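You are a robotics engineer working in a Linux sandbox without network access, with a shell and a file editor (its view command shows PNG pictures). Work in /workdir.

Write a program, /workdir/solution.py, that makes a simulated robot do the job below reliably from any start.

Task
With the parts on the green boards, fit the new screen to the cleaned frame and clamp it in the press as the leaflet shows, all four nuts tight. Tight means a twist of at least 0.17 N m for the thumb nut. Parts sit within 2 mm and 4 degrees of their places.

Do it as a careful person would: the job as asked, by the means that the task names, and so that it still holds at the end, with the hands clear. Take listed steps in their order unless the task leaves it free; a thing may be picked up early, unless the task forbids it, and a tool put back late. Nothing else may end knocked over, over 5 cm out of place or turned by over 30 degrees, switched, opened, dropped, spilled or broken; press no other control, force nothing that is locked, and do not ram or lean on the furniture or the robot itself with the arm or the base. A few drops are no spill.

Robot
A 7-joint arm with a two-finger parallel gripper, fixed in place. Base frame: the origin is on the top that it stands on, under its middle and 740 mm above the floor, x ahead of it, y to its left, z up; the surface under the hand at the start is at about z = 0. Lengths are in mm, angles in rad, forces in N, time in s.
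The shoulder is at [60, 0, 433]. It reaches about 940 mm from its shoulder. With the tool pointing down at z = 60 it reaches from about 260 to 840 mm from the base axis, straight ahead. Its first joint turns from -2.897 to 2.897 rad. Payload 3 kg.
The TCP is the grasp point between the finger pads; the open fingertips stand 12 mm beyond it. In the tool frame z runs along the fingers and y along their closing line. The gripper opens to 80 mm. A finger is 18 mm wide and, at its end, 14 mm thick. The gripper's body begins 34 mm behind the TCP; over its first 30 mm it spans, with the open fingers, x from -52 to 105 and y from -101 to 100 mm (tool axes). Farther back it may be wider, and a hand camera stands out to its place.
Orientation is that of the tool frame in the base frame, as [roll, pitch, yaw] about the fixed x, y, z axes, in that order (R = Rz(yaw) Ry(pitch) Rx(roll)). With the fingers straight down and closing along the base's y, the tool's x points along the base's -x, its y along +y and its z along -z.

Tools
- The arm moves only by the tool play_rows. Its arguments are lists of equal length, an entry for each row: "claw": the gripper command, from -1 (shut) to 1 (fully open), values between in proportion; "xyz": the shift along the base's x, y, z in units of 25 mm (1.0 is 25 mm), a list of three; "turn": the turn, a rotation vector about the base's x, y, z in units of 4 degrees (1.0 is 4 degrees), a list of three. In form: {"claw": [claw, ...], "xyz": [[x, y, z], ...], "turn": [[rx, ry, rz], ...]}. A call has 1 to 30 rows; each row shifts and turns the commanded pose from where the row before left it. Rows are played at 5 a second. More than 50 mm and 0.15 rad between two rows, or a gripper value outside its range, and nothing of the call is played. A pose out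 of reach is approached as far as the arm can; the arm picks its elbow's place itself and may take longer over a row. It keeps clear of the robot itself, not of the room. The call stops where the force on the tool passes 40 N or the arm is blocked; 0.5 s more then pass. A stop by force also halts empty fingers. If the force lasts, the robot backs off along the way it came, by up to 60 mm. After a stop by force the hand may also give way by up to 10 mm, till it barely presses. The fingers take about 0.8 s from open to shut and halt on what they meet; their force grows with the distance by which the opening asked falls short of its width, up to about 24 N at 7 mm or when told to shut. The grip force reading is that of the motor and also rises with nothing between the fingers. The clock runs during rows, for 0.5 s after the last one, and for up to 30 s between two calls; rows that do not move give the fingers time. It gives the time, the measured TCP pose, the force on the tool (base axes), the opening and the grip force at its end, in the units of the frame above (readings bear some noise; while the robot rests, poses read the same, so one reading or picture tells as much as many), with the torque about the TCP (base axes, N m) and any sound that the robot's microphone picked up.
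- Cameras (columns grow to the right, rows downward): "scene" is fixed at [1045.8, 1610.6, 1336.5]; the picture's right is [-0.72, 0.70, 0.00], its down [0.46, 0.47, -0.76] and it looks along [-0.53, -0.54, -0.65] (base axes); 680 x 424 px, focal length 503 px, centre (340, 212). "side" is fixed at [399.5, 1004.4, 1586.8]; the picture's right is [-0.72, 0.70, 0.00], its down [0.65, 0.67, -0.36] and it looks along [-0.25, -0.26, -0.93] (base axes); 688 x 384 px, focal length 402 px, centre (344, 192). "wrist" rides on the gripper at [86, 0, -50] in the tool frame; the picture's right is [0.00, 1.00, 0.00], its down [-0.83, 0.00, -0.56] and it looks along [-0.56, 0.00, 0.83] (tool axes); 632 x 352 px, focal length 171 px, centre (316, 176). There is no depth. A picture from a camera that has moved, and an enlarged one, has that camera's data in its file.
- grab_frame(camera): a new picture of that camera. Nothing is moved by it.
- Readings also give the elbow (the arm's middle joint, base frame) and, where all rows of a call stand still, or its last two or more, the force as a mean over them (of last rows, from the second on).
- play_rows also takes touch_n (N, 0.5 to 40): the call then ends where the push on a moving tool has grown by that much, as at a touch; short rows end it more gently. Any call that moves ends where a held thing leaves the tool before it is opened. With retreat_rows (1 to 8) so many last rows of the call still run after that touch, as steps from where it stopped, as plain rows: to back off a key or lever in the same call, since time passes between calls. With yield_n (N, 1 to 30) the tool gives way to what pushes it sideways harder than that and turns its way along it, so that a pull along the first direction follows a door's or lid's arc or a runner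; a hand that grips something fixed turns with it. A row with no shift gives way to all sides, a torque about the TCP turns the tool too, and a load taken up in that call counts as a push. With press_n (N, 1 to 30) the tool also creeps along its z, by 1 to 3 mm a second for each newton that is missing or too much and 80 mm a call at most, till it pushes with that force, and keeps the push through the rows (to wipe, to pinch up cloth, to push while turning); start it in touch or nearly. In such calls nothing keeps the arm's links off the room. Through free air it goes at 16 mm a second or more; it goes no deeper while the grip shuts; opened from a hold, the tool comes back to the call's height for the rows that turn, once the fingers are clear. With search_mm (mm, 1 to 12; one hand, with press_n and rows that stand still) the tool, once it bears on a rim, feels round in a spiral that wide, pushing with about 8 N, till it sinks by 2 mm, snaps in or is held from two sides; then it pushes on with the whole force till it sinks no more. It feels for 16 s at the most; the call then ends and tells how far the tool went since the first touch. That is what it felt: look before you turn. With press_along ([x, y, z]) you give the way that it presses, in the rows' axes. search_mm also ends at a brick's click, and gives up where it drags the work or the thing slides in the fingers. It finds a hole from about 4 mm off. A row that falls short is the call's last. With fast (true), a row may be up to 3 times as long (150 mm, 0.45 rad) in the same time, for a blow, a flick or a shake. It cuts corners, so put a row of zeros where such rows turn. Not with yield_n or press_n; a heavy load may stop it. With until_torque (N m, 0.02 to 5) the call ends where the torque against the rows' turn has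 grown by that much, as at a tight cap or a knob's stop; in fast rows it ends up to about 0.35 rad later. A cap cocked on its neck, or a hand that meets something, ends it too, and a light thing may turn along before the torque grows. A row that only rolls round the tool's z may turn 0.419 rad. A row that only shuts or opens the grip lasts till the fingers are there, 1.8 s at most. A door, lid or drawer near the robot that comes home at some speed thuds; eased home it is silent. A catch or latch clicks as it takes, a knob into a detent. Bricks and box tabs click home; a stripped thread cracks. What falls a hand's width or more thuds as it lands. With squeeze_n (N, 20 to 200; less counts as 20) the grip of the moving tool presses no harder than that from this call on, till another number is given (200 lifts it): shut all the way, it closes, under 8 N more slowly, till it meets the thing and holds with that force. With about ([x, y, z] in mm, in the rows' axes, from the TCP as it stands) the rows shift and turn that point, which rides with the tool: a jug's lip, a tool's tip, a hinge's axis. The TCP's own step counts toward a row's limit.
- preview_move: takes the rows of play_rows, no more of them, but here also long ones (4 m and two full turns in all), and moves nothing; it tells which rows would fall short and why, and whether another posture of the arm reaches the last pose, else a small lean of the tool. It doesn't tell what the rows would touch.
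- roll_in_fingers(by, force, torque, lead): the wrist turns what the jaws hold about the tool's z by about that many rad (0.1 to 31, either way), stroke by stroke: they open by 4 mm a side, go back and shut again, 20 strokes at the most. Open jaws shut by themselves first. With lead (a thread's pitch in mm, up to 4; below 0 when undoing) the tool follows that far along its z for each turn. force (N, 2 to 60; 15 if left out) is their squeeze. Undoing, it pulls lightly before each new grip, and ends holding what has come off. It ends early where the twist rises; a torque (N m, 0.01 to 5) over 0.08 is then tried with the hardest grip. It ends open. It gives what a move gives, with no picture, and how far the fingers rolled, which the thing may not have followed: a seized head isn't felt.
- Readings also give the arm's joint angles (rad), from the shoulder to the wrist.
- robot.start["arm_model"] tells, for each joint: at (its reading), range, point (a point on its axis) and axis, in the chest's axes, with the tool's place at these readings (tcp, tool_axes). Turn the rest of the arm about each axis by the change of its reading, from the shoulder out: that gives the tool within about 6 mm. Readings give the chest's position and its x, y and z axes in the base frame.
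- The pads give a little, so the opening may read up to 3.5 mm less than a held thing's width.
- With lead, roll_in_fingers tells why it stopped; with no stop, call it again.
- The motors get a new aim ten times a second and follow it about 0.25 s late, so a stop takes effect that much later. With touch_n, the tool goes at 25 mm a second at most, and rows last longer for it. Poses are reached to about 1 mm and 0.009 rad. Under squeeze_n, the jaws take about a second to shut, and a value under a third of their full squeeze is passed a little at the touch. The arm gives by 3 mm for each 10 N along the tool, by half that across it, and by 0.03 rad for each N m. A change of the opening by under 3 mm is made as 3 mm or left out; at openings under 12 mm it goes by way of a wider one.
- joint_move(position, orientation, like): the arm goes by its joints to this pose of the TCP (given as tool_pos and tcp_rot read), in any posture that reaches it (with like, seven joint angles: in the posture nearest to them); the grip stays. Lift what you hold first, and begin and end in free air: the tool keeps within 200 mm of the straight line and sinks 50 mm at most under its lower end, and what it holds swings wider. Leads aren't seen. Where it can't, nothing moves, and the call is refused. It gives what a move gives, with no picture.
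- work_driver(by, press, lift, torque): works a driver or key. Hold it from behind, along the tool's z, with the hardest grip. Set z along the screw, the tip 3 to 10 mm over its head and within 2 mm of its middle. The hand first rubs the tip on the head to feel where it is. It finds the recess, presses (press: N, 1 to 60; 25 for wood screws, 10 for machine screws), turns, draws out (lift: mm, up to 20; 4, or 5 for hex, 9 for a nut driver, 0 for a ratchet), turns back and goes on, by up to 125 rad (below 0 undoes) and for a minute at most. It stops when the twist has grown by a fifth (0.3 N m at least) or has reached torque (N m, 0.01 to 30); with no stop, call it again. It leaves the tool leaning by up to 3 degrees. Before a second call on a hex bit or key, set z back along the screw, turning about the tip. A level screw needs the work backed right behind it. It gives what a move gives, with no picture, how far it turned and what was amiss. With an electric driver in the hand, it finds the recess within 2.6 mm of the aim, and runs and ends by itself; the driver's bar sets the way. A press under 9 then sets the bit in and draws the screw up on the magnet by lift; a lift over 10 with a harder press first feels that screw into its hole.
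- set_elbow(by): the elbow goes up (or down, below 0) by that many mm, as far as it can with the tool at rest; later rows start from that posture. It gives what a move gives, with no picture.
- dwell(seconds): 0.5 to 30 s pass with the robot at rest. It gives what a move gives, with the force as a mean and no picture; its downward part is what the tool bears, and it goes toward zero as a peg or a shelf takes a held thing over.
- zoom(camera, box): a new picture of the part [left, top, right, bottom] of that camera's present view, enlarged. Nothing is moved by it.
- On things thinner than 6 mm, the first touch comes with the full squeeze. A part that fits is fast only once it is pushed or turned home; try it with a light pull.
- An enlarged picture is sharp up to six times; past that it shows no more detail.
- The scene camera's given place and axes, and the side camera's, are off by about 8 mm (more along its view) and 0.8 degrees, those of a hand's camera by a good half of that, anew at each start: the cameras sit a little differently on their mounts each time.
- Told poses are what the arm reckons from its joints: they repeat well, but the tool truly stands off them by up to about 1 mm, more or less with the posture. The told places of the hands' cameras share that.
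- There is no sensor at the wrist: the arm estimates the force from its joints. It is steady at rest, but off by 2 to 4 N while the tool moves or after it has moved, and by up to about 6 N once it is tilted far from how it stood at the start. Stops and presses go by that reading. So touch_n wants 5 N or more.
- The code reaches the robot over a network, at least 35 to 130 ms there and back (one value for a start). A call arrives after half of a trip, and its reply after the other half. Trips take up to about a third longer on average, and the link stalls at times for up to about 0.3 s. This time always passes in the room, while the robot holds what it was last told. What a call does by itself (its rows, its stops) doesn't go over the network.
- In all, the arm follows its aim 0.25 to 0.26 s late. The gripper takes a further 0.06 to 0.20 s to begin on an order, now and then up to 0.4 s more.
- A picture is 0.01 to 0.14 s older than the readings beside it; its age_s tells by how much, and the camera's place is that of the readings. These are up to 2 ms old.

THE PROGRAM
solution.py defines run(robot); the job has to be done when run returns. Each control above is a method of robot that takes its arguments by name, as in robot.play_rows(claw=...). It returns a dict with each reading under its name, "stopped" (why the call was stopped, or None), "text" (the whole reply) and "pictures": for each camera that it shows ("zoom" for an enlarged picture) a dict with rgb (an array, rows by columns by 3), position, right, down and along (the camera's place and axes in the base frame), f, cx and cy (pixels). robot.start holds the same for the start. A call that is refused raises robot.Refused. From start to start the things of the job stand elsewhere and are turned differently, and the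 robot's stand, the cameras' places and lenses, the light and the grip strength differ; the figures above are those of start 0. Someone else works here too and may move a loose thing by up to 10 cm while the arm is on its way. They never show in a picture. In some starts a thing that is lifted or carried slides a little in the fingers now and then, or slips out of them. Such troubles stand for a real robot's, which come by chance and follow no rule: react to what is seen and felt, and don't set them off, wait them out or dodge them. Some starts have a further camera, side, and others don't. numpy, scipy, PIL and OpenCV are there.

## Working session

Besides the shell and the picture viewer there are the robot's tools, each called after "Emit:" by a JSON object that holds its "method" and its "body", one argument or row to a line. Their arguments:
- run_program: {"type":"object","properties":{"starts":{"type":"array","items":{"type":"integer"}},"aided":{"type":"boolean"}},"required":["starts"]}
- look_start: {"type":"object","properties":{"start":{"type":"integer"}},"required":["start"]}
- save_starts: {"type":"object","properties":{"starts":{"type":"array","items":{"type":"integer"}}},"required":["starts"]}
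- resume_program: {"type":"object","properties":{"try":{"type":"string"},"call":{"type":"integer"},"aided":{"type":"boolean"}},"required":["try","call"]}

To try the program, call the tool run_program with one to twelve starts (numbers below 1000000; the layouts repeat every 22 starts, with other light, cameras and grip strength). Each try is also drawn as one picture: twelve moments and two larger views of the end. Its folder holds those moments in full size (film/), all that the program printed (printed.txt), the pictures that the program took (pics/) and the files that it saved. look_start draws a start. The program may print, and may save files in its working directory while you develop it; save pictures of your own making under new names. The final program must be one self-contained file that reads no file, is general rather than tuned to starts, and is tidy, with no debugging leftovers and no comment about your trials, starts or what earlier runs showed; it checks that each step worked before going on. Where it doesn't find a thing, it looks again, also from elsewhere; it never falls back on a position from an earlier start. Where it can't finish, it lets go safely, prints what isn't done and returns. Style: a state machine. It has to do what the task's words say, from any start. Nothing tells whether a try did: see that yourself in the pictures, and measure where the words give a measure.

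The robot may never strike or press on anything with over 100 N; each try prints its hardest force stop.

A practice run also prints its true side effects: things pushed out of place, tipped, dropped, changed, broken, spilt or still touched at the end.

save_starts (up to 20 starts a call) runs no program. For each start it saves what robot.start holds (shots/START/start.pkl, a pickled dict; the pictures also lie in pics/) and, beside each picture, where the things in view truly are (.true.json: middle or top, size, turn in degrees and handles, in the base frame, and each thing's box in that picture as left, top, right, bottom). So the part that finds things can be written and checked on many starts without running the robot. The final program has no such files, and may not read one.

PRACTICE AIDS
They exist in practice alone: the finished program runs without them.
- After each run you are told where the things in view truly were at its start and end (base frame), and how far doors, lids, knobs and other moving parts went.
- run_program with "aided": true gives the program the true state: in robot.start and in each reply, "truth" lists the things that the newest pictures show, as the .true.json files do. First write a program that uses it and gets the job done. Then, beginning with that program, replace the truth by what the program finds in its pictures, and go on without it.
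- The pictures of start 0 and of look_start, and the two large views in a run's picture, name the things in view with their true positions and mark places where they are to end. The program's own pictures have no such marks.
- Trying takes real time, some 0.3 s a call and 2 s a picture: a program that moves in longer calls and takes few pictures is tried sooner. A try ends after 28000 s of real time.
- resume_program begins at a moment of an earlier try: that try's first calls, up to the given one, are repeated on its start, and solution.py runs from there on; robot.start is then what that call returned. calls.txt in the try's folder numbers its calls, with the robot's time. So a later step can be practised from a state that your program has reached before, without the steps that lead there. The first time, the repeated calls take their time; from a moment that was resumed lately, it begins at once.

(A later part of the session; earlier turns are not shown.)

```bash
cd /workdir && cat src/l_*.py src/z_*.py
```

```text
# ----------------------------------------------------------------------------------------------
# Finding loose parts, and checking fitted ones.
# ----------------------------------------------------------------------------------------------

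def take_note(notes, part):
    """Takes the oldest note on a kind of part from a list; None if there is none."""
    index = next((i for i, (other, _) in enumerate(notes) if other is part), None)
    return None if index is None else notes.pop(index)[1]


def in_place(part, where, seat):
    error = difference(inverse(seat) @ where, np.eye(4))
    turned = np.degrees(np.linalg.norm(error[3:6 if part.folds else 5]))
    aside, above = (3, 2.5) if part.thin else (2, 1.8)
    return np.hypot(*error[:2]) < aside and abs(error[2]) < above and turned < (3 if part.large else 8)


class Finder:
    """Follows leads to loose parts, and looks anew when the leads run out.

    Its notes begin with a kind of part. left: where parts were last seen or set down. sighted: where
    parts have been seen. searched: where it has looked in vain. missed: the scores and points of leads
    that came to nothing. strangers: look-alikes. astray: about where a kind of part has been lost.
    A time is told as the number of surveys made until then.
    """

    CERTAIN = 0.48

    def __init__(self, scout):
        self.scout = scout
        self.left, self.sighted, self.searched, self.missed, self.strangers = [], [], [], [], []
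        self.astray = {}

    def open_hunches(self, part, time):
        """The scores and points of a survey's hunches that nothing has explained since. Those in places
        that were searched before count for less."""
        known = [note for note in self.scout.fitted + self.left + self.strangers if note[0].sign == part.sign]
        known += [(other, where) for other, where, then in self.sighted if then > time and (other is part or not part.large)]
        hunches = self.scout.surveys[time].hunches(part)
        points = np.reshape([where[:3, 3] for _, where in hunches], (-1, 3))
        for (score, _), point, gap in zip(hunches, points, distance_to(points, [other.box(where) for other, where in known])):
            looks = [then for other, spot, then in self.searched
                     if other is part and np.hypot(*(point - spot)[:2]) < 4 + 0.5 * part.radius]
            if gap > 3 and max(looks, default=0) <= time:
                yield score * 0.85 ** len(looks), point

    def leads(self, part):
        """The open hunches of all surveys, the best first. What is astray is likelier to be near where it was lost."""
        lost_at, lost_then = self.astray.get(part, (Z, np.inf))
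        leads = []
        for time in range(1 if part.home and part not in self.astray else len(self.scout.surveys)):
            leads += [(score + 0.2 * (time >= lost_then) * np.exp(-np.hypot(*(point - lost_at)[:2]) / 100), score, point)
                      for score, point in self.open_hunches(part, time)]
        return [(score, point) for _, score, point in sorted(leads, key=lambda lead: -lead[0])]

    def on_press(self):
        """The small parts that lie loose on the press. Each is noted as left there."""
        def on_top(point):
            return (abs(place(inverse(self.scout.press), point)[:2]) < PRESS_OUTLINE.max(0)).all() and point[2] > 11

        found = []
        for part in (STOP, READER, SLEEVE, NUT):
            count = sum(other is part for other, _, _ in STEPS[len(self.scout.fitted):])
            for _, point in self.leads(part)[:count]:
                sighting = self.examine(part, point) if on_top(point) else None
                if sighting is not None and on_top(sighting[0][:3, 3]):
                    found.insert(0, part)
                    self.left.insert(0, (part, sighting[0]))
                elif sighting is not None:
                    self.left.append((part, sighting[0]))
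        return found

    def left_points(self):
        """Points of the parts that have been set down on the bench."""
        return np.vstack([np.zeros((0, 3))] + [place(where, part.points) for part, where in self.left])

    def lose(self, part, point):
        """Notes that a part is astray somewhere near a point."""
        self.missed.append((part, (np.inf, point)))

    def other_sides(self):
        return heading(-self.scout.arm.tool[:3, 0]) + np.arange(60, 301, 30)

    def examine(self, part, point):
        """Looks closely for a part near a point. Gives its pose and the points around it, or None."""
        time, spot, yaws = len(self.scout.surveys), point, ()
        credible = 0.42 if part is SLEEVE else 0.33
        for needed in (self.CERTAIN, credible):
            try:
                views = self.scout.inspect(spot, part.large, yaws)
            except OutOfReach:
                break
            where, belief = recognise(part, views, spot)
            say('examine', part.name, spot, '->', where[:3, 3], 'tilt %.0f belief %.2f' % (tilt(where), belief), truth_of(part, where))  #D
            keep('look ' + part.name, views, where=where, point=spot)  #D
            if belief < 0.7 * credible:
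                break
            if self.foreign(part, where, views):
                self.strangers.append((part, where))
                break
            if belief >= needed:
                self.sighted.append((part, where, time))
                return where, thinned(agreed(relief(views, np.arange(-4, 50, 1.0), 2), 1.5), 1.5)
            spot, yaws = where[:3, 3], self.other_sides()
        self.searched.append((part, point, time))
        return None

    def foreign(self, part, where, views):
        """Whether what was seen is fitted already, or is a look-alike: a sleeve, or a part on a blue board."""
        if any(other is part and np.linalg.norm((where - seat)[:3, 3]) < 6 for other, seat in self.scout.fitted):
            return True
        if part.home is None:
            return False
        if part is SELFIE and recognise(SLEEVE, views, where[:3, 3] - 5 * Z)[1] > credence(part, where, views):
            return True
        return colour_at(place(where, part.home.skin[:, POINT]), views, BLUE) > 0.5

    def look_around(self, part, doubt):
        """Surveys the place of the best lead that came to nothing, if the other leads are poor beside it.
        Tells whether it did."""
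        self.missed.sort(key=lambda note: -note[1][0])
        score = next((score for other, (score, _) in self.missed if other is part), 0)
        if not score or (score < np.inf and any(other > doubt * score for other, _ in self.leads(part))):
            return False
        point = take_note(self.missed, part)[1] * (1, 1, 0)
        self.astray[part] = point, len(self.scout.surveys)
        self.scout.survey_around(point)
        return True

    def find(self, part):
        """The pose of a loose part of a kind and the points around it."""
        misses, doubt = 0, 0.73
        while misses < 18:
            strangers, where = len(self.strangers), take_note(self.left, part)
            if where is None:
                doubt = 0.73 if self.look_around(part, doubt) else doubt
                if misses in (8, 15) or not self.leads(part):
                    self.astray.setdefault(part, (Z, np.inf))
                    self.scout.survey_bench(45 * place(turn(Z, 100 * len(self.scout.surveys)), X))
                say('leads', part.name, [round(float(s), 2) for s, _ in self.leads(part)[:7]])  #D
            score, point = next(iter(self.leads(part)), (0, None)) if where is None else (np.inf, where[:3, 3])
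            if point is None:
                break
            sighting = self.examine(part, point)
            if sighting is not None:
                self.astray.pop(part, None)
                return sighting
            if score == np.inf or len(self.strangers) == strangers:
                self.missed.append((part, (score, point)))
                misses, doubt = misses + 1, doubt + 0.07
        raise Trouble(f"no {part.name} is to be found")

    def measure(self, part, seat):
        """The pose of a part if it is in its seat, else None. In doubt it looks from another side, too."""
        boxes = [(seat @ shift(z=-1.5), np.array([12, 12, 2.5]))] if part.tiny else []
        leeway = (3, 3, 1, 0.002, 0.002, 0.1) if part.tiny else (3, 3, 3, 0.1, 0.1, 0.1)
        starts, yaws = [(seat, 2)] + [(seat @ shift(*corner), 1.2) for corner in corners(1.2, 1.2)], ()
        for _ in range(2):
            views = self.scout.inspect(seat[:3, 3], part.large, yaws)
            fits = [fit(part.model, start, views, (reach, 1.2, 1, 0.8, 0.6), leeway, boxes)[0] for start, reach in starts]
            beliefs = [credence(part, where, views, boxes) for where in fits]
            where = fits[np.argmax(beliefs)]
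            say('check', part.name, difference(inverse(seat) @ where, np.eye(4)) * S6, 'belief %.2f' % max(beliefs), truth_of(part, seat))  #D
            keep('check ' + part.name, views, where=where, seat=seat)  #D
            grille = place(where, grid((-1, 0, 1), range(-4, 5), 1.9).reshape(-1, 3))
            seen = max(beliefs) > 0.26 or (part is EARPIECE and colour_at(grille, views, PALE) > 0.5)
            if seen and in_place(part, where, seat):
                return where
            yaws = self.other_sides()
        return None


# ----------------------------------------------------------------------------------------------
# The job, as a state machine. Each state is a method that gives the next one, or None at the end.
# ----------------------------------------------------------------------------------------------

class Job:
    TRIES = 16

    def __init__(self, robot):
        self.arm = Arm(robot)
        self.camera = Camera(self.arm)
        self.scout = Scout(self.arm, self.camera)
        self.finder, self.planner = Finder(self.scout), Planner(self.scout)
        self.hands = Hands(self.scout, self.planner)
        self.in_the_way = None
        self.part = self.seat = self.where = self.points = self.grip = self.goal = None
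        self.direct = self.refused = False
        self.barred, self.tries, self.tightened = [], 0, 0

    def run(self, state):
        while state is not None:
            try:
                state = state()
            except (Trouble, self.arm.robot.Refused) as trouble:
                print(f"Trouble: {trouble}")
                say('  in state', state.__name__)  #D
                state = None if state in (self.finish, self.give_up) else self.after(trouble)

    def after(self, trouble):
        """The state that deals with a trouble."""
        self.tries += 4 if isinstance(trouble, Blocked) else 3 if isinstance(trouble, OutOfReach) else 1
        if self.tries > self.TRIES:
            return self.give_up
        if isinstance(trouble, Dropped):
            return self.after_drop
        return self.put_aside if self.arm.holding else self.back_off

    def map_bench(self):
        scout = self.scout
        self.camera.look_at_fingers()
        scout.find_press()
        scout.survey_bench()
        scout.measure_press()
        say('press', scout.press[:3, 3], heading(scout.press[:3, 0]))  #D
        self.in_the_way = [PLATE] + self.finder.on_press()
        return self.next_step

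    def next_step(self):
        """Clears the press, fits the parts in the leaflet's order, and goes round the nuts once more."""
        fitted = self.scout.fitted
        self.barred = []
        snapshot(self)  #D
        if self.in_the_way:
            self.part, self.seat = self.in_the_way[0], None
        elif len(fitted) < len(STEPS):
            self.part, anchor, position = STEPS[len(fitted)]
            self.seat = (self.scout.press if anchor is PRESS else self.scout.frame) @ shift(*position)
        elif self.tightened < len(STUDS):
            self.part, self.seat = fitted[self.tightened - len(STUDS)]
        else:
            return self.finish
        say('STEP', len(fitted), self.part.name, 'park' if self.seat is None else '')  #D
        return self.locate

    def locate(self):
        if len(self.scout.fitted) == len(STEPS):
            self.where, self.points = self.seat, self.scout.low
            return self.tighten
        self.where, points = self.finder.find(self.part)
        self.scout.forget(self.part, self.where)
        self.points = np.vstack([points, self.scout.low, self.finder.left_points()])
        self.finder.left.append((self.part, self.where))
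        if self.part is NUT and self.seat is not None and self.on_stud():
            return self.tighten
        leaning = tilt(self.where) > (60 if self.part is STOP else 20)
        return self.plan_aside if self.seat is None or leaning else self.plan_direct

    def on_stud(self):
        offset = (self.where - self.seat)[:3, 3]
        return np.hypot(*offset[:2]) < 2 and -2 < offset[2] < NUT.entry - 1 and tilt(self.where) < 8

    def seat_berth(self):
        poses = [(0, self.seat @ like) for like in self.part.like_turns()]
        return Berth(poses, self.seat[2, 3] + self.part.floor, self.scout.press_points(), self.part.drop, 18)

    def choose(self, options, berths):
        """Picks a grip and a goal that the arm can go to. Tells whether there is one."""
        barred = list(self.barred)
        for _ in range(3):
            choice = self.planner.choose(options, self.where, self.points, berths, barred)
            if choice is None:
                return False
            self.grip, self.goal = choice
            tools = [self.where @ self.grip.hold, shift(z=5) @ self.goal @ self.grip.hold]
            if self.scout.can_visit(tools, HAND_BOXES + self.grip.fingers() + self.grip.load()):
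                return True
            say('  cannot visit')  #D
            barred.append(tools[0])
        return False

    def plan_direct(self):
        berth, options = self.seat_berth(), grips(self.part, self.where)
        if self.part is NUT:
            options = [grip for grip in options if grip.coaxial()]
        self.direct = self.choose(options, lambda grip: berth)
        return self.pick if self.direct else self.plan_aside

    def free_spots(self, wish):
        """A few free places on the bench for the part in hand, well apart."""
        spots = []
        for spot in self.scout.free_spots(self.part, wish, self.finder.left_points()):
            if len(spots) < 15 and all(np.linalg.norm(difference(spot, other) * (1, 1, 1, 0, 0, 80)) > 70 for other in spots):
                spots.append(spot)
        if tilt(self.where) > 40:
            spots.sort(key=lambda spot: sorted(self.planner.rightings(spot).values())[1] > 3)
        return spots[:5]

    def plan_aside(self):
        self.direct = False
        options = sum((kind(self.part, self.where) for kind in (grips, rough_grips, side_grips)), [])
        for spot in self.free_spots(self.where[:3, 3]):
            if self.choose(options, self.planner.bench_berths(self.where, spot)):
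                say('  spot', place(inverse(self.scout.press), spot[:3, 3]), 'tilt %.0f' % tilt(self.goal))  #D
                return self.pick
        raise OutOfReach(f"there is no way to take hold of the {self.part.name}")

    def pick(self):
        part, grip, tool = self.part, self.grip, self.where @ self.grip.hold
        self.barred.append(tool)
        self.scout.travel(tool @ shift(z=-25), opening=grip.width + 2 * grip.gap)
        gauged = part.thin and tilt(self.where) < 12
        self.hands.look_again(part, self.where, 3.5 if gauged else 2.5)
        if gauged:
            self.where = self.hands.gauge(grip, self.where, self.points)
        self.hands.reach_for(grip, self.where)
        self.hands.shut_on(grip, self.where)
        self.barred.pop()
        self.finder.left.pop()
        self.arm.rise(25, 10)
        return self.insert if self.direct else self.set_aside

    def set_aside(self):
        self.hands.set_down(self.grip, self.goal)
        self.hands.let_go()
        self.finder.left.append((self.part, self.goal))
        if self.seat is None:
            self.in_the_way.pop(0)
            if self.part.large:
                self.scout.survey_around(self.where[:3, 3])
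            return self.next_step
        self.tries += 1
        return self.give_up if self.tries > self.TRIES else self.look_over_press if self.refused else self.locate

    def look_over_press(self):
        """Looks for what may have kept a part out of its place."""
        self.refused = False
        self.scout.survey_around(self.scout.press[:3, 3])
        self.in_the_way = self.finder.on_press()
        return self.next_step if self.in_the_way else self.locate

    def put_aside(self):
        """Finds a place on the bench for a part that couldn't be fitted."""
        self.arm.rise(20, 10)
        self.direct = False
        for spot in self.free_spots(self.arm.tool[:3, 3]):
            berth = self.planner.bench_berths(self.where, spot)(self.grip)
            cost, self.goal = min(((cost + self.planner.awkwardness(self.grip, goal @ self.grip.hold, berth), goal)
                                   for cost, goal in berth.poses), key=lambda option: option[0])
            if cost < np.inf:
                return self.set_aside
        return self.give_up

    def insert(self):
        try:
            self.hands.insert(self.grip, self.goal, self.seat_berth())
        except Obstructed:
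            self.refused = True
            raise
        self.finder.left.append((self.part, self.goal))
        if self.part is NUT:
            return self.run_down
        self.hands.let_go()
        return self.press_home if self.part.thin else self.check

    def press_home(self):
        if not self.hands.press_home(self.part, self.goal):
            raise Trouble(f"the {self.part.name} doesn't lie flush")
        return self.check

    def seize_nut(self):
        """Puts the open fingers round a nut that is on its stud."""
        self.goal, self.grip = self.seat, self.planner.twister(self.where)
        self.scout.travel(self.where @ self.grip.hold @ shift(z=-25), opening=self.grip.width + 2 * self.grip.gap)
        self.hands.reach_for(self.grip, self.where)

    def run_down(self):
        if not self.arm.holding:
            self.seize_nut()
        self.hands.run_down()
        self.where = self.seat
        return self.tighten

    def tighten(self):
        self.seize_nut()
        say('  nut', [t['yaw'] for t in SPY.peek() if t['name'] == 'thumb nut' and np.hypot(*(t['centre'] - self.seat[:3, 3])[:2]) < 5])  #D
        tight = self.hands.wrench()
        say('  nut', [t['yaw'] for t in SPY.peek() if t['name'] == 'thumb nut' and np.hypot(*(t['centre'] - self.seat[:3, 3])[:2]) < 5])  #D
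        if not tight:
            self.tries += 2
            return self.give_up if self.tries > self.TRIES else self.run_down
        if len(self.scout.fitted) < len(STEPS):
            return self.check
        self.tightened, self.tries = self.tightened + 1, 0
        return self.next_step

    def check(self):
        """Looks whether the part is in its seat."""
        where = self.finder.measure(self.part, self.goal)
        if where is None:
            raise Trouble(f"the {self.part.name} isn't seated")
        if self.part is FRAME:
            self.scout.frame = upright(where)
            self.goal = self.scout.frame = self.hands.gauge_frame()
        self.finder.left.pop()
        self.scout.fitted.append((self.part, self.goal))
        self.tries = 0
        return self.next_step

    def after_drop(self):
        """Looks for a part that has slipped out, first in its seat if it was over that."""
        below = self.arm.tool @ inverse(self.grip.hold)
        self.arm.rise(20, 10)
        self.arm.set_opening(40)
        if self.direct and np.hypot(*(below - self.goal)[:2, 3]) < 8:
            self.finder.left.append((self.part, self.goal))
            if self.part is NUT or self.finder.measure(self.part, self.goal) is None:
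                return self.locate
            return self.press_home if self.part.thin else self.check
        self.finder.lose(self.part, below[:3, 3])
        return self.locate

    def back_off(self):
        """Frees the fingers and goes up, to try again."""
        arm = self.arm
        if arm.claw == -1 and arm.opening > 2:
            arm.set_opening(arm.opening + 8)
        if arm.tool[2, 3] < 90:
            arm.move(arm.tool @ shift(z=-20), stride=10)
        return self.map_bench if self.in_the_way is None else self.locate

    def finish(self):
        print("The screen is fitted and clamped.")
        self.arm.rise(60)

    def give_up(self):
        """Tells what is left to do, lowers what the hand holds until it lands, and draws back."""
        arm = self.arm
        undone = [f"the {part.name}" for part, _, _ in STEPS[len(self.scout.fitted):]]
        print("Not done:", ", ".join(undone + ["the last tightening of the nuts"]))
        if arm.holding:
            arm.feel(shift(z=-lowest(arm.tool, self.grip.load())) @ arm.tool, 3, 6)
            arm.set_opening(arm.opening + 8)
        arm.rise(max(130 - arm.tool[2, 3], 0))


def run(robot):
    job = Job(robot)
    job.run(job.map_bench)
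```

```bash
cd /workdir && cat src/m_*.py src/c_*.py
```

```text
# ----------------------------------------------------------------------------------------------
# Handling parts.
# ----------------------------------------------------------------------------------------------

class Hands:
    """Takes parts up, sets them down, presses them home, and screws nuts on."""

    SEEN_TIP = 9.2
    REACHES = (2, 1.5, 1, 0.8, 0.6, 0.4)
    CORNERS = ((50, 16.5), (-50, -16.5))
    TWIST = 0.28

    def __init__(self, scout, planner):
        self.scout, self.planner, self.arm, self.camera = scout, planner, scout.arm, scout.camera

    def fingers(self, tool):
        """The boxes by which the fingers hide things."""
        return [(tool @ middle, half) for middle, half in finger_boxes(self.arm.opening, self.SEEN_TIP)]

    def look_again(self, part, where, limit):
        """The pose of a part at a known height, from the hand's present place. It must be near where it was seen."""
        view, boxes = self.camera.shoot(place(where, 1.3 * part.points)), self.fingers(self.arm.tool)
        seen, _ = fit(part.model, where, [view], (limit, *self.REACHES), (3, 3, 0.05, 0.002, 0.002, 0.05), boxes)
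        belief = credence(part, seen, [view], boxes)
        say('  pre', difference(seen, where)[[0, 1, 5]] * (1, 1, 57.3), 'belief %.2f' % belief, truth_of(part, seen))  #D
        keep('pre ' + part.name, [view], where=seen)  #D
        if belief < 0.18 or np.linalg.norm((seen - where)[:3, 3]) > limit:
            raise Trouble(f"the {part.name} isn't where it was")
        return seen

    def gauge(self, grip, where, points):
        """Learns the height of a thin part by touching its top, and gives its pose. A height far from
        the one that was seen is taken to be that of something else."""
        arm, hover, resting = self.arm, self.arm.tool, self.planner.resting(grip, where, points)
        arm.set_opening(0)
        arm.move(shift(z=5) @ resting)
        height = arm.sound(resting)
        say('  gauge %.2f' % height, 'lean %.0f' % angle(resting[:3, 2], -Z), truth_of(grip.part, where))  #D
        arm.move(hover)
        arm.set_opening(grip.width + 2 * grip.gap)
        return self.look_again(grip.part, shift(z=height * (abs(height) < 2.5)) @ where, 2.5)

    def reach_for(self, grip, where):
        """Goes down until a part is between the open fingers."""
        arm, tool = self.arm, where @ grip.hold
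        depth = TIP - place(inverse(grip.hold), grip.part.points)[:, 2].min()
        tips = [(x, 0, TIP) for x in (-9, 9)]
        above = tool @ shift(z=-min(depth, 2 * grip.part.bite) - 2.5)
        arm.move(above)
        arm.settle(above, tips, grip.gap / 5, 4, 1)
        if not arm.feel(tool, 1.5):
            arm.settle(tool, tips, 0.7, 8 if grip.part.thin else 3, 0.3)
        say('  at', place(inverse(tool), arm.tool[:3, 3]), arm.force)  #D
        if place(inverse(arm.tool), tool[:3, 3])[2] > 0.45 * grip.part.bite:
            raise Trouble(f"the fingers didn't get down beside the {grip.part.name}")

    def shut_on(self, grip, where):
        arm = self.arm
        arm.set_opening(0)
        say('  shut', arm.opening, place(inverse(where @ grip.hold), arm.tool[:3, 3]), arm.force)  #D
        if not max(min(*grip.part.body[:2], grip.width) - 4.5, 4) < arm.opening < grip.width + 1.5:
            raise Trouble(f"the fingers didn't shut on the {grip.part.name}")
        offset = place(inverse(where @ grip.hold), arm.tool[:3, 3]) * (1, 0, 1)
        grip.hold, arm.holding = grip.hold @ shift(*offset), True

    def regard(self, grip):
        """Measures how the part sits in the fingers, in which it may have slid. Gives the picture."""
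        part, held = grip.part, inverse(grip.hold)
        view = self.camera.shoot(place(self.arm.tool @ held, 1.5 * part.points))
        back = self.camera.mount[:3, 3] - held[:3, 3]
        frame = shift(*held[:3, 3]) @ turn(Y, np.degrees(np.arctan2(back[0], back[2])))
        local, start, boxes = view.within(self.arm.tool @ frame), inverse(frame) @ held, self.fingers(inverse(frame))
        if not part.tiny:
            start = self.slid(part, start, local, boxes)
        seen, share = fit(part.model, start, [local], self.REACHES, (1, 0.5, 0.15, 0.01, 0.03, 0.01), boxes)
        say('  hand', difference(frame @ seen, held) * S6, 'share %.2f' % share, truth_of(part, self.arm.tool @ frame @ seen))  #D
        keep('hand ' + part.name, [view], where=self.arm.tool @ frame @ seen, hold=grip.hold, opening=self.arm.opening, mount=self.camera.mount)  #D
        if share < 0.15:
            raise Trouble(f"the {part.name} has shifted in the fingers")
        grip.hold = inverse(frame @ seen)
        return view

    def slid(self, part, held, view, boxes):
        """The pose to which a held part has slid between the pads, if it clearly has. The view is
        told in a frame whose z points to the camera and whose y is the fingers' closing line."""
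        step, span = np.clip(part.radius / 25, 0.5, 2), min(part.radius / 2, 14)
        turns = [lean @ held for lean in leans([Y], range(-24, 25, 6))]
        guesses = [held] + [guess for _, guess in search(part.model, [view], np.eye(4), turns, (span, step, span), step, 2)]
        fits = [fit(part.model, guess, [view], self.REACHES, (3, 0.5, 3, 0.05, 0.2, 0.02), boxes) for guess in guesses]
        beliefs = [share * (share + credence(part, where, [view], boxes)) for where, share in fits]
        best = fits[np.argmax(beliefs) if max(beliefs) > 1.4 * beliefs[0] else 0][0]
        slide = difference(best, held)
        say('  slide', slide * S6, np.round(100 * np.array(beliefs)).astype(int))  #D
        return best if np.linalg.norm(slide[:3]) > 1.7 or abs(slide[4]) > 0.06 else held

    def sight(self, view, grip, seat):
        """A seat in the frame, put right by a picture that shows the frame behind the held part."""
        frame = self.scout.frame
        boxes = self.fingers(self.arm.tool) + [(self.arm.tool @ middle, half) for middle, half in grip.load()]
        seen, share = fit(FRAME.model, frame, [view], self.REACHES, (3, 3, 0.02, 0.001, 0.001, 0.01), boxes)
        say('  sight', difference(inverse(frame) @ seen, np.eye(4))[[0, 1, 5]] * (1, 1, 57.3), '%.2f' % share)  #D
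        return seen @ inverse(frame) @ seat if share > 0.3 else seat

    def miss(self, grip, goal):
        """How far the held part is from a pose."""
        return (self.arm.tool @ inverse(grip.hold) - goal)[:3, 3]

    def aim(self, grip, goal, height):
        """Brings the held part exactly over a pose."""
        part = grip.part
        ends = place(inverse(grip.hold), [part.low, np.r_[part.high[:2], part.low[2]]])
        self.arm.settle(shift(z=height) @ goal @ grip.hold, ends, 0.35, 10)

    def set_down(self, grip, goal):
        """Carries the part to a place on the bench and lowers it until it lands."""
        try:
            self.scout.travel(shift(z=10) @ goal @ grip.hold, grip.load())
            self.arm.feel(shift(z=-2) @ goal @ grip.hold, 1.0, 6.0)
            say('  down', self.miss(grip, goal), self.arm.force)  #D
            if self.miss(grip, goal)[2] > 7:
                raise Obstructed("something lies there")
        except Obstructed:
            self.scout.note_obstacle(goal[:3, 3])
            raise

    def insert(self, grip, planned, berth):
        """Carries the part to its seat and lowers it as far as the fingers can go."""
        arm, part = self.arm, grip.part
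        self.scout.travel(shift(z=part.entry + 7) @ planned @ grip.hold, grip.load())
        for attempt in range(4):
            view = self.regard(grip)
            seat = self.sight(view, grip, planned) if part.thin else planned
            if angle((seat @ grip.hold)[:3, 2], -Z) > berth.lean + 4:
                raise Trouble(f"the {part.name} has turned in the fingers")
            least = part.entry - 2 if part is NUT else min(self.planner.shortfall(grip, seat @ grip.hold, berth), part.drop)
            self.aim(grip, seat, max(part.entry, least) + 1.5)
            say('  above', difference(inverse(seat) @ arm.tool @ inverse(grip.hold), np.eye(4)) * S6, 'least %.1f' % least)  #D
            touched = arm.feel(shift(z=least - 1) @ seat @ grip.hold, 1.5 if part.entry > 12 else 0.7, 6.0)
            say('  down', touched, difference(inverse(seat) @ arm.tool @ inverse(grip.hold), np.eye(4)) * S6, arm.force)  #D
            if self.miss(grip, seat)[2] > least + 1.3 and not part.thin:
                arm.press(10, 10, search_mm=2.5)
                say('  search', difference(inverse(seat) @ arm.tool @ inverse(grip.hold), np.eye(4)) * S6, arm.force)  #D
            miss = self.miss(grip, seat)
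            if miss[2] < max(least, part.entry * part.thin) + 1.5 and not (part.thin and np.hypot(*miss[:2]) > 0.7 + 0.2 * attempt):
                if part is STOP:
                    arm.press(12)
                return
            arm.rise(part.entry + 7 - miss[2], 15)
        raise Obstructed(f"the {part.name} doesn't go into its place")

    def let_go(self):
        arm = self.arm
        arm.set_opening(arm.opening + 2 * PLAY + 1.5)
        arm.move(arm.tool @ shift(z=-15), stride=8)

    def land_thumb(self, point, level):
        """Sets the shut fingers down over a point in the frame, clear of its rim. Gives the pose
        that they would have on a level above its floor, and how far above that they have landed."""
        spot = self.scout.frame @ shift(*np.clip(point, *self.CORNERS[::-1]), FRAME_FLOOR + level + TIP)
        tools = [spot @ tool_down(yaw) for yaw in (90, -90)]
        points = self.scout.press_points()
        tool = min(tools, key=lambda tool: self.planner.strain(tool, points) + angle(tool[:3, 0], self.arm.tool[:3, 0]) / 100)
        self.scout.travel(shift(z=9) @ tool, opening=0)
        self.arm.settle(shift(z=9) @ tool, [(0, 0, TIP)], 1.0, 3, 2)
        height = self.arm.sound(tool)
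        say('  thumb', point, '%.2f' % height)  #D
        return tool, height

    def gauge_frame(self):
        """The frame's pose, with the height and the slope that the fingers feel on its floor."""
        heights = []
        for corner in self.CORNERS:
            heights.append(self.land_thumb(corner, 0)[1])
            self.arm.rise(10)
        across = np.r_[np.subtract(*self.CORNERS), 0]
        slope = np.degrees((heights[0] - heights[1]) / np.linalg.norm(across))
        return self.scout.frame @ shift(z=np.mean(heights)) @ turn(np.cross(across, Z), slope)

    def press_home(self, part, seat):
        """Presses a thin part into its place with the shut fingers. Tells whether it lies flush then."""
        middle = place(inverse(self.scout.frame), seat[:3, 3])
        level, flush = max(middle[2] + part.high[2] - FRAME_FLOOR, 0), True
        for point in self.CORNERS if part.large else [middle[:2]]:
            tool, height = self.land_thumb(point, level)
            for force in (9, 12, 15):
                if 0.6 < height < 4.8:
                    height = (self.arm.press(force, 10, search_mm=3) - tool)[2, 3]
                    say('  rub', force, '%.2f' % height, self.arm.reply['text'].split('\n')[-1][:150])  #D
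            flush &= height <= 0.6
            self.arm.rise(10)
        return flush

    def run_down(self):
        """Rolls the nut between the fingers until it meets the plate, and winds the wrist back."""
        arm = self.arm
        arm.holding = False
        for _ in range(3):
            stopped = arm.read(arm.robot.roll_in_fingers(by=31, force=15, torque=self.TWIST, lead=1.0))
            say('  roll', arm.tool[:3, 3], arm.opening, [l for l in arm.reply['text'].split('\n') if l.startswith(('fingers', 'stro', 'stopp'))], arm.joints)  #D
            if stopped:
                break
        arm.set_opening(NUT.body[1] + 12)
        arm.play([np.r_[0, 0, 1.3, 0, 0, max(arm.joints[6] + 0.5, 0) / 18]] * 18)

    def wrench(self):
        """Turns the nut with the full squeeze, and tells whether it is tight.

        A loose nut follows the fingers. A tight one stands still and forces them apart as they ride over
        the corners of its rim, which takes about 0.25 N m; that is clearer than the arm's estimate of the twist.
        """
        arm, passed = self.arm, 0
        arm.set_opening(0)
        narrowest = arm.opening
        if abs(narrowest - NUT.body[1]) > 4.5:
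            raise Trouble("the fingers didn't shut on the nut")
        trace = [(arm.opening, arm.reply['ft_torque'][2])]  #D
        for _ in range(20):
            if passed == 2 or arm.play([np.r_[0, 0, 0, 0, 0, -np.radians(3.75)]] * 2):
                break
            trace.append((arm.opening, arm.reply['ft_torque'][2]))  #D
            if arm.opening > narrowest + 0.75:
                passed, narrowest = passed + 1, arm.opening
            narrowest = min(narrowest, arm.opening)
        say('  wrench', passed, ' '.join('%.1f/%d' % (o % 10, 100 * t) for o, t in trace))  #D
        arm.set_opening(NUT.body[1] + 10)
        arm.move(arm.tool @ shift(z=-15), stride=8)
        return passed == 2


# ----------------------------------------------------------------------------------------------
# The things of the job. The press's frame lies on its top, with x along the arrow; a part's
# frame lies in its middle, with the axes that it has in the press.
# ----------------------------------------------------------------------------------------------

DARK, GLASS, NOT_GLASS, PALE, GREY, YELLOW, ORANGE, RED, GREEN, BLUE = range(10)


def corners(x, y):
    return [(x, y), (-x, y), (-x, -y), (x, -y)]


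STUDS, STUD_HEIGHT = corners(52.2, 41.1), 33.0
PRESS_OUTLINE = rectangle(184.8, 108.6, 6)
READER_POCKET, EARPIECE_POCKET, SELFIE_POCKET = (-43.9, 0), (57.9, -16), (57.9, 0)
FRAME_FLOOR, FRAME_RIM = 2.75, 3.9


def press_model():
    arrow = np.array([(0, -3), (8, -3), (8, -7.5), (18.5, 0), (8, 7.5), (8, 3), (0, 3)]) + (12.95, 44.2)
    model = mark(PRESS_OUTLINE, -1.06, 5, -1) + mark(arrow, 0, 2, 1) + patch(arrow, 0, 2, YELLOW)
    model += patch(rectangle(170, 70), 0, 12, DARK)
    for hole, stud in zip(corners(76.85, 15.05), STUDS):
        model += mark(circle(5.1, hole), 0, 2, -1) + mark(circle(4.1, stud), STUD_HEIGHT, 2)
    return model


def press_points():
    """The press as an obstacle."""
    model = patch(PRESS_OUTLINE, 0, 3) + wall(PRESS_OUTLINE, -12, 0.5, 2)
    for stud, rib in zip(STUDS, corners(31, 32.5)):
        model += wall(circle(6, stud), 0, STUD_HEIGHT, 1.5) + patch(circle(6, stud), STUD_HEIGHT, 1)
        model += patch(rectangle(18, 3, 0, rib), 6.3, 1)
    return model.skin[:, POINT]


def stop_model():
    model = solid(rectangle(16, 49.9, 2.2), -1.35, 8.5, 2, YELLOW) + core(7.2, 24.2, -0.8, 8.2)
    for y in (-15.05, 15.05):
        model += solid(circle(4.7, (0, y)), -7.6, -1.5, 1.5, GREY)
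    return model


def frame_model():
    bay = [(-53.6, -23.15), (28.05, -23.15), (28.05, 23.15), (-53.6, 23.15),
           (-53.6, 9.3), (-34.85, 9.3), (-34.85, -9.3), (-53.6, -9.3)]
    dark = [np.array(bay), rectangle(17.45, 47.4, 1.5, (40.8, 0)), rectangle(8.7, 11.5, 2, (57.7, 17.4))]
    pockets = [rectangle(11.4, 12.4, 0, READER_POCKET), rectangle(7.4, 13.4, 0, EARPIECE_POCKET),
               rectangle(9.4, 9.4, 0, SELFIE_POCKET)]
    sheet = rectangle(120.6, 52.4, 2.5, (2.7, 0))
    recess = rectangle(133.4, 57.4, 6.8)
    model = solid(rectangle(136, 60, 8.2), -4, FRAME_RIM, 4, holes=[recess]) + mark(recess, FRAME_RIM, 5, -1)
    model += mark(sheet, FRAME_FLOOR, 3, 1) + patch(sheet, FRAME_FLOOR, 4, PALE, holes=dark + pockets)
    model += patch(dark[0], FRAME_FLOOR, 9, DARK)
    return sum((mark(outline, FRAME_FLOOR, 2.5, -1) for outline in dark + pockets), model)


def lens_model(length, width, lens, height, colour):
    model = solid(rectangle(length, width, 0.3), -1.8, 2, 1, colour, holes=[circle(lens + 0.5)])
    model += patch(circle(lens - 1.5), height, 1, GLASS) + patch(circle(lens - 1.5), -1.8, 1, NOT_GLASS, -Z)
    return model + mark(circle(lens), height, 0.7, -1)


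def earpiece_model():
    grille = rectangle(5.2, 11.2)
    model = solid(rectangle(6.9, 12.9, 0.3), -1.9, 1.9, 1, DARK, -1, [grille])
    return model + mark(grille, 1.9, 1, 1) + patch(grille, 1.9, 1.5, PALE) + patch(grille, -1.9, 1, DARK, -Z)


def screen_model():
    outline, tab = rectangle(133, 57, 6.6), rectangle(9.35, 12.6, 2, (59.8, -17.6))
    model = mark(outline, 1, 3, -1) + patch(outline, 1, 9, DARK, holes=[tab]) + patch(outline, 1, 4)
    return model + wall(outline, -1, 1, 2) + mark(tab, 1, 1.5) + patch(tab, 1, 2, RED)


def sleeve_model():
    model = solid(circle(13.9), -8, 8, 1.5, PALE, holes=[circle(8.3)])
    for side in (1, -1):
        model += mark(circle(8.3), 8 * side, 1.5, -1, side * Z) + mark(circle(6.55), 7.25 * side, 1, -1, side * Z)
    return model


def plate_model():
    model = solid(rectangle(137.8, 103.8, 6), -15, -7, 4) + solid(circle(21.8), -7, 15.2, 2.5, DARK, -1)
    return sum((mark(circle(7.1, stud), -7, 2) for stud in STUDS), model + core(7, 7, -7, 15))


def nut_model():
    bore = [circle(7.5)]
    model = solid(circle(24.2), -3.5, 7.5, 2, YELLOW, holes=bore) + solid(circle(14), -7.5, -3.5, 2, YELLOW, holes=bore)
    model += mark(bore[0], 7.5, 1.2, -1) + mark(bore[0], -7.5, 1.2, -1, -Z)
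    return model + core(8.3, 8.3, -3.2, 7.2) + core(8.3, 8.3, -3.2, 7.2).at(turn(Z, 45))


def board(length, width, z, gap):
    """The green board around a part that lies in its own place."""
    return skin_model(along(rectangle(length + 2 * gap, width + 2 * gap, gap), z, gap / 3)[0], Z, GREEN)


def leans(axes, angles):
    return [turn(axis, degrees) for axis in axes for degrees in angles]


def rolls(axis, angles, z):
    return [shift(z=z) @ turn(axis, degrees) @ shift(z=-z) for degrees in angles]


class Part:
    """A kind of part.

    folds: into how many like pieces a full turn about its z falls (0: it is round).
    sign: the colour, or the heights above the bench, by which it is first noticed.
    leans: how it may lie if it isn't upright. twins: other poses in which it looks much the same.
    body: the length, width, bottom and top of what the fingers hold.
    bite: how far below that top the fingertips should be.
    entry: how far above its seat it first meets something. drop: from how far it may be let go.
    floor: the height, from its seated middle, of what the fingertips would land on.
    rests: the tilts at which it stays put on the bench. home: what is around it in its own place.
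    """

    def __init__(self, name, model, folds, sign, leans, body, bite, entry, drop, floor,
                 rests=(0,), twins=(), home=None):
        self.name, self.model, self.folds, self.sign, self.leans = name, model, folds, sign, leans
        self.body, self.bite, self.entry, self.drop, self.floor = body, bite, entry, drop, floor
        self.rests, self.twins, self.home = rests, twins, home
        self.points = np.vstack([model.edges[:, POINT], model.skin[:, POINT]])
        self.low, self.high = self.points.min(0), self.points.max(0)
        self.radius = np.linalg.norm(self.points, axis=1).max()
        self.large, self.tiny, self.thin = self.radius > 50, self.radius < 10, body[3] - body[2] < 5
        self.round = not folds or (self.large and body[0] == body[1])

    def turns_at(self, rest, step):
        """The ways to lie at a tilt."""
        span = 360 if rest % 180 else 360 / self.folds if self.folds else 1
        return [turn(Z, yaw) @ turn(Y, rest) for yaw in np.arange(0, span, step)]

    def leaning_turns(self, step):
        return [turn(Z, yaw) @ lean for lean in self.leans for yaw in np.arange(0, 360, step)]

    def like_turns(self):
        return [turn(Z, yaw) for yaw in np.arange(0, 360, 360 / (self.folds or 24))]

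    def box(self, where):
        middle, half = box(self.low, self.high)
        return where @ middle, half


PRESS, PRESS_POINTS = press_model(), press_points()
SLANTS, TUMBLES = leans((X, Y), (8, -8)), leans((X, Y), (25, 50, 90)) + [turn(X, 180)]
STOP = Part("end stop", stop_model(), 2, YELLOW, leans([Y], (25, 70, 135, 180)) + leans([X], (15, 90)),
            (16, 50, -1.1, 8.5), bite=7, entry=7, drop=3, floor=-1.4, rests=(0, 50, 90), twins=rolls(Y, (90, 180, 270), 3.7))
FRAME = Part("frame", frame_model(), 1, (5, 30), SLANTS,
             (120, 60, -4, FRAME_RIM), bite=4.5, entry=10, drop=0, floor=-4.2, twins=[turn(Z, 180)])
READER = Part("fingerprint reader", lens_model(10.9, 11.9, 5.9, 2.1, ORANGE), 2, ORANGE, TUMBLES,
              (11, 12, -1.8, 2), bite=2.3, entry=4, drop=3.5, floor=2, rests=(0, 90), twins=[turn(Z, 90), turn(X, 180)])
EARPIECE = Part("earpiece", earpiece_model(), 2, (-1, 30), TUMBLES, (7, 13, -1.9, 1.9), bite=2.2, entry=4, drop=6, floor=2,
                rests=(0, 90), twins=[turn(X, 180)], home=board(7, 13, -2, 5))
SELFIE = Part("selfie camera", lens_model(8.7, 8.7, 6.5, 2.45, PALE), 4, (-1, 30), TUMBLES, (9, 9, -1.8, 2),
              bite=2.4, entry=4, drop=4.5, floor=2.3, rests=(0, 90), twins=[turn(X, 180)], home=board(9, 9, -2, 5))
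SCREEN = Part("screen", screen_model(), 1, (1, 30), SLANTS,
              (118, 57, -1, 1), bite=1.6, entry=1.2, drop=2.2, floor=0.25, twins=[turn(Z, 180)])
PAD = Part("pad", solid(rectangle(126, 52, 6), -2.4, 3.2, 4, RED), 2, RED, SLANTS,
           (112, 52, -3.2, 3.2), bite=4.5, entry=0, drop=0, floor=-3.4)
SLEEVE = Part("sleeve", sleeve_model(), 0, (9, 32), leans([Y], (25, 50, 70, 90)),
              (14, 14, -8, 8), bite=8, entry=33, drop=5, floor=-8, rests=(0, 90))
PLATE = Part("plate", plate_model(), 2, (26, 62), SLANTS, (22, 22, -7, 15.2), bite=16, entry=17, drop=0, floor=-7)
NUT = Part("thumb nut", nut_model(), 0, YELLOW, leans([Y], (20, 43, 65, 90, 135, 180)),
           (24.5, 24.5, -3.5, 7.5), bite=9, entry=9, drop=0, floor=-7.5, rests=(0, 90), twins=rolls(Y, [180], 2))
KINDS = (STOP, FRAME, READER, EARPIECE, SELFIE, SCREEN, PAD, SLEEVE, PLATE, NUT)

# The leaflet's steps: each part, what it is placed by (the press or the frame), and its seat there.
CROSSWISE = [STUDS[i] for i in (0, 2, 1, 3)]
STEPS = ([(STOP, PRESS, (x, 0, 1.5)) for x in (-76.85, 76.85)]
         + [(FRAME, PRESS, (0, 0, 4.3)),
            (READER, FRAME, (*READER_POCKET, FRAME_FLOOR - 2)),
            (EARPIECE, FRAME, (*EARPIECE_POCKET, FRAME_FLOOR - 2)),
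            (SELFIE, FRAME, (*SELFIE_POCKET, FRAME_FLOOR - 2.3)),
            (SCREEN, FRAME, (0, 0, FRAME_FLOOR + 0.9)),
            (PAD, FRAME, (0, 0, FRAME_FLOOR + 5.3))]
         + [(SLEEVE, PRESS, (*stud, 8)) for stud in STUDS]
         + [(PLATE, PRESS, (0, 0, 31))]
         + [(NUT, PRESS, (*stud, 31.5)) for stud in CROSSWISE])
```

```bash
cd /workdir && cat off.py t3.py devtail.py; ./S 049_start71 470 660
```

```text
import glob,pickle,time,os,sys,re
for _f in sorted(glob.glob('/workdir/src/[a-z]_*.py')): exec(compile(open(_f).read(),_f,'exec'))
exec(compile(open('/workdir/devtail.py').read(),'devtail.py','exec'))
_d=open('/workdir/dev.py').read(); exec(_d[_d.index('def toolpose'):_d.index('def unpack')])
from mont import mont
print=_print; say=_print
def snapshot(j): pass
def keep(*a,**k): pass
def views(e): return [unpack(d) for d in e['views']]
def u8(v): return np.clip(v.image.balanced(),0,255).astype("u1")
def put(e): pass
class Fake:
    class Refused(Exception): pass
    def __init__(s,start): s.start=start; s.n=0
    def preview_move(s,**k): return {'text':''}
def offline(run,call=None):
    global SPY
    L=load(run); st=L.get('start') or pickle.load(open(f"/workdir/shots/{run.split('start')[1]}/start.pkl",'rb'))
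    SPY=Fake(st); job=Job(SPY)
    if call: restore(job,run,call)
    return job,L['log']
def cloud(V): return thinned(agreed(relief(V, np.arange(-4, 50, 1.0), 2), 1.5), 1.5)
exec(open('off.py').read())
def attempt(run,call,part,li,park=False):
    job,L=offline(run,call); e=L[li]; V=views(e); job.part=part; job.where=where=e['where']; job.scout.forget(part,where)
    job.points=np.vstack([cloud(V),job.scout.low]); job.finder.left.append((part,where))
    st=[s for s in STEPS if s[0] is part][0]; job.seat=None if park else (job.scout.press if st[1] is PRESS else job.scout.frame)@shift(*st[2])
    t=time.time()
    try:
        s=job.plan_aside() if park else job.plan_direct()
        if s==job.plan_aside: s=job.plan_aside()
        T=where@job.grip.hold; print(run,s.__name__,'direct',job.direct,'polar',job.arm.chain.polar(T)[:4],'z',T[:3,2]*100,'clear',[clearance(shift(z=r)@T,HAND_BOXES,job.scout.tall,30) for r in (0,30)], 'low', lowest(job.grip.hold,job.grip.fingers()))
    except Trouble as x: print(run,x)
    print('%.0f s'%(time.time()-t)); return job
if __name__=='__main__':
    attempt('048_start20',61,PLATE,1,True); attempt('048_start56',99,STOP,8)


# ---- development only
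import pickle, time, traceback, sys, io
np.set_printoptions(precision=1, suppress=True, linewidth=200, floatmode='fixed')
LOG = []; TRUTH = {}; CALLS = []; SNAPS = []; NOW = []; SAID = []; SPY = None
CAP, CPUCAP = 1800, 1400
S6 = np.array([1, 1, 1, 57.3, 57.3, 57.3])
NAMES={'end stop':STOP,'cleaned phone frame':FRAME,'fingerprint reader':READER,'earpiece':EARPIECE,'selfie camera':SELFIE,'replacement screen':SCREEN,'pressure pad':PAD,'stop sleeve':SLEEVE,'press plate':PLATE,'thumb nut':NUT}
PN={p.name:p for p in KINDS}
def pack(v): return dict(rgb=v.image.rgb, f=v.f, centre=v.centre, camera=v.camera, tool=v.tool, white=v.image.white)
def unpack(d): return View(dict(rgb=d['rgb'],f=d['f'],cx=d['centre'][0]+.5,cy=d['centre'][1]+.5),d['camera'],d['tool'],d['white'])
def put(e):
    with open('seq.pkl', 'ab') as f: pickle.dump(e, f)
    LOG.append(dict(tag=e['tag']))
def keep(tag, views=(), **k): put(dict(tag=tag, views=[pack(v) for v in views], call=SPY.n, truth=list(NOW), **k))
def load(run, only=None):
    import os
    L = pickle.load(open(f'/workdir/runs/{run}/log.pkl', 'rb')); p = f'/workdir/runs/{run}/seq.pkl'
    if os.path.exists(p):
        f = open(p, 'rb')
        for i in range(len(L['log'])):
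            e = pickle.load(f)
            if only is None or e['tag'] in only: L['log'][i] = e
    return L
def say(*a):
    b = io.StringIO(); _print(*a, file=b); SAID.append(f'{SPY.n:4d} L{len(LOG):<3d} ' + b.getvalue())
_print = print
def print(*a): say('>>', *a); _print(SPY.n, *a)
def truth_of(part, where):
    T = [t for t in NOW if NAMES.get(t['name']) is part]
    if not T: return ''
    t = min(T, key=lambda t: np.linalg.norm(t['centre'] - where[:3, 3]))
    return 'T%s t%d y%d' % (str(t['centre'] - where[:3, 3]).replace(' ', ','), t['tilt'], wrap(t['yaw'] - heading(where[:3, 0]), 360 / (part.folds or 360)))
class Spy:
    def __init__(s, robot, n=0): s.r = robot; s.start = robot.start; s.Refused = robot.Refused; s.n = n; s.note(robot.start); s.fix()
    def fix(s):
        if 'wrist' not in s.start.get('pictures', {}): s.start = {**s.start, 'pictures': s.grab_frame(camera='wrist')['pictures']}
    def peek(s):
        if NOW: s.grab_frame(camera='wrist')
        return NOW
    def note(s, r):
        T = r.get('truth', [])
        T = T if isinstance(T, list) else T['things']
        if T: NOW[:] = T
        for t in T: TRUTH[(t['name'], tuple(t['centre']))] = t
    def __getattr__(s, name):
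        def call(**k):
            if s.n > CAP or time.process_time() > CPUCAP: raise RuntimeError('dev cap')
            try: r = getattr(s.r, name)(**k)
            except s.Refused as x: s.n += 1; say('  REFUSED', name, str(x)[:300], k if name == 'joint_move' else ''); raise
            s.n += 1; s.note(r)
            CALLS.append((s.n, name, {a: b for a, b in k.items() if a not in ('xyz', 'turn', 'claw')}, len(k.get('claw', ())), r.get('text')))
            if r.get('stopped') and 'touch_n' not in k and 'until_torque' not in k: say('  STOP', name, r['stopped'][:150])
            for l in (r.get('text') or '').split('\n'):
                if 'sound' in l.lower() or 'heard' in l.lower(): say('  SOUND', l[:150])
            return r
        return call
def snapshot(job):
    sc, f = job.scout, job.finder
    nm = lambda rows: [(r[0].name,) + tuple(r[1:]) for r in rows]
    SNAPS.append(dict(call=SPY.n, claw=job.arm.claw, press=sc.press, frame=sc.frame, strangers=nm(f.strangers), mount=job.camera.mount, white=job.camera.white, tall=sc.tall, low=sc.low, fitted=nm(sc.fitted),
        left=nm(f.left), sighted=nm(f.sighted), searched=nm(f.searched), missed2=nm(f.missed), astray={p.name: v for p, v in f.astray.items()}, way=[p.name for p in job.in_the_way], ranked=[{p.name: r for p, r in s.ranked.items()} for s in sc.surveys],
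        surveys=[i for i, e in enumerate(LOG) if e['tag'] in ('survey', 'around')]))
def restore(job, run, call):
    L = load(run, ('survey', 'around')); st = [s for s in L['snaps'] if s['call'] <= call][-1]; sc, f = job.scout, job.finder
    un = lambda rows: [(PN[r[0]],) + tuple(r[1:]) for r in rows]
    job.arm.claw = st['claw']; sc.press, sc.tall, sc.low, sc.fitted = st['press'], st['tall'], st['low'], un(st['fitted']); job.camera.mount, job.camera.white = st['mount'], st['white']
    sc.frame = st.get('frame'); f.strangers = un(st.get('strangers', []))
    f.left, f.sighted, f.searched = un(st['left']), un(st.get('sighted', [])), un(st['searched']); f.missed = un(st.get('missed2', [])); f.astray = {PN[n]: v for n, v in st.get('astray', {}).items()}; job.in_the_way = [PN[n] for n in st['way']]
    for i, r in zip(st['surveys'], st['ranked']):
        e = L['log'][i]; put(e); s = Survey([unpack(d) for d in e['views']], *e['args']); s.ranked = {PN[n]: v for n, v in r.items()}; sc.surveys.append(s)
def save():
    with open('log.pkl', 'wb') as f: pickle.dump(dict(log=LOG, calls=CALLS, truth=list(TRUTH.values()), snaps=SNAPS, start={**SPY.start, 'pictures': {'wrist': SPY.start['pictures']['wrist']}}), f)
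    with open('said.txt', 'w') as f: f.write(''.join(SAID))
RESUME = None
def first(job): return job.next_step
def run(robot):
    global SPY
    t0 = time.process_time(); SPY = Spy(robot, RESUME[1] if RESUME else 0)
    try:
        job = Job(SPY)
        if RESUME: restore(job, *RESUME)
        job.run(first(job) if RESUME else job.map_bench)
    except Exception:
        say(traceback.format_exc()); _print(traceback.format_exc()[-600:])
    import resource; _print('peak', resource.getrusage(0).ru_maxrss // 1024, 'calls', SPY.n, 'cpu %.0f' % (time.process_time() - t0), 't', job.arm.reply['t']); save()
 472 L34    thumb [57.9  0.0] -0.25
 481 L34  check selfie camera [ 0.0  0.1 -0.5  0.0  0.0 -1.2] belief 0.57 T[-0.3,,0.4,-0.8] t0 y-1
 481 L35  STEP 6 screen 
 481 L35  leads screen [0.7, 0.39, 0.38, 0.36, 0.34, 0.32, 0.29]
 488 L35  examine screen [673.0 346.0  10.0] -> [670.4 348.2  13.9] tilt 0 belief 0.81 T[-0.4,-0.2,,0.1] t0 y-179
 488 L36  plan screen cost 3.5 w 57 gap 4 [32.0  0.0 11.4] lean 0 0
 493 L36    pre [-0.5 -0.2 -0.0] belief 0.87 T[,0.1,-0.0,,0.1] t0 y-179
 498 L37    gauge 0.07 lean 0 T[-0.4,-0.2,,0.1] t0 y-179
 501 L37    pre [-0.4  0.0 -0.1] belief 0.88 T[,0.0,-0.2,,0.0] t0 y-179
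 508 L38    at [-0.1  0.2  0.1] [ 3.2 -1.7 -0.3]
 509 L38    shut 56.0 [ 0.2  0.0 -0.1] [ 1.8 -1.3 -0.8]
 514 L38    slide [ 1.4 -0.1  0.7  0.4  0.2 -0.2] [106   3   1]
 514 L38    hand [-0.7  0.2 -0.7 -0.2 -0.4  0.2] share 0.55 T[-0.3,-0.3,-0.0] t0 y-179
 514 L39    sight [-0.1 -0.1  0.0] 0.54
 517 L39    STOP play_rows stopped in row 1: the held thing left the tool; the commanded pose is now the measured one
 517 L39  >> Trouble: the part has left the fingers
 517 L39    in state insert
 518 L39    STOP play_rows stopped in row 1: the held thing left the tool; the commanded pose is now the measured one
 519 L39  >> Trouble: a move was stopped in row 1: the held thing left the tool; the commanded pose is now the measured one
 519 L39    in state after_drop
 520 L39  leads screen [0.7, 0.39, 0.38, 0.34, 0.32, 0.29, 0.29]
 528 L39  examine screen [673.0 346.0  10.0] -> [691.2 349.7   3.5] tilt 0 belief 0.07 T[-196.2,-200.7,,,16.5] t0 y12
 544 L41  around [673.0 346.0   0.0] 8
 544 L41  leads screen [0.42, 0.37, 0.39, 0.38, 0.33, 0.34, 0.32]
 551 L41  examine screen [543.0 190.0  -2.0] -> [547.4 187.5  -1.5] tilt 8 belief 0.11 T[-52.4,-38.5,,21.5] t0 y89
 551 L42  leads screen [0.37, 0.33, 0.34, 0.32, 0.29, 0.29, 0.28]
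 559 L42  examine screen [817.0 478.0  -2.0] -> [816.4 479.5  -1.5] tilt 0 belief 0.11 T[-321.4,-330.5,,,21.5] t0 y-90
 577 L44  around [543.0 190.0  -0.0] 9
 577 L44  leads screen [0.51, 0.3, 0.19, 0.34, 0.33, 0.32, 0.17]
 584 L44  examine screen [495.0 146.0  18.0] -> [495.7 145.0  22.8] tilt 0 belief 0.20 T[-0.7,,4.0,-2.8] t0 y175
 602 L46  around [495.0 146.0   0.0] 9
 602 L46  leads screen [0.58, 0.29, 0.3, 0.33, 0.34, 0.33, 0.32]
 609 L46  examine screen [495.0 150.0  18.0] -> [494.8 148.2  19.9] tilt 0 belief 0.86 T[0.2,0.8,0.1] t0 y-179
 609 L47  >> Trouble: there is no way to take hold of the screen
 609 L47    in state plan_aside
 616 L47  examine screen [494.8 148.2  19.9] -> [494.9 148.4  20.2] tilt 0 belief 0.88 T[,0.1,,0.6,-0.2] t0 y-179
 616 L48  >> Trouble: there is no way to take hold of the screen
 616 L48    in state plan_aside
 623 L48  examine screen [494.9 148.4  20.2] -> [497.8 150.3  16.0] tilt 7 belief 0.42 T[-2.8,-1.3,,4.0] t0 y-179
 630 L49  examine screen [497.8 150.3  16.0] -> [495.0 148.1  19.9] tilt 0 belief 0.78 T[0.0,0.9,0.1] t0 y-179
 630 L50  >> Trouble: there is no way to take hold of the screen
 630 L50    in state plan_aside
 637 L50  examine screen [495.0 148.1  19.9] -> [495.1 148.1  20.1] tilt 0 belief 0.79 T[-0.1,,0.9,-0.1] t0 y-179
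 637 L51  >> Trouble: there is no way to take hold of the screen
 637 L51    in state plan_aside
 637 L51  >> Not done: the screen, the pad, the sleeve, the sleeve, the sleeve, the sleeve, the plate, the thumb nut, the thumb nut, the thumb nut, the thumb nu
```

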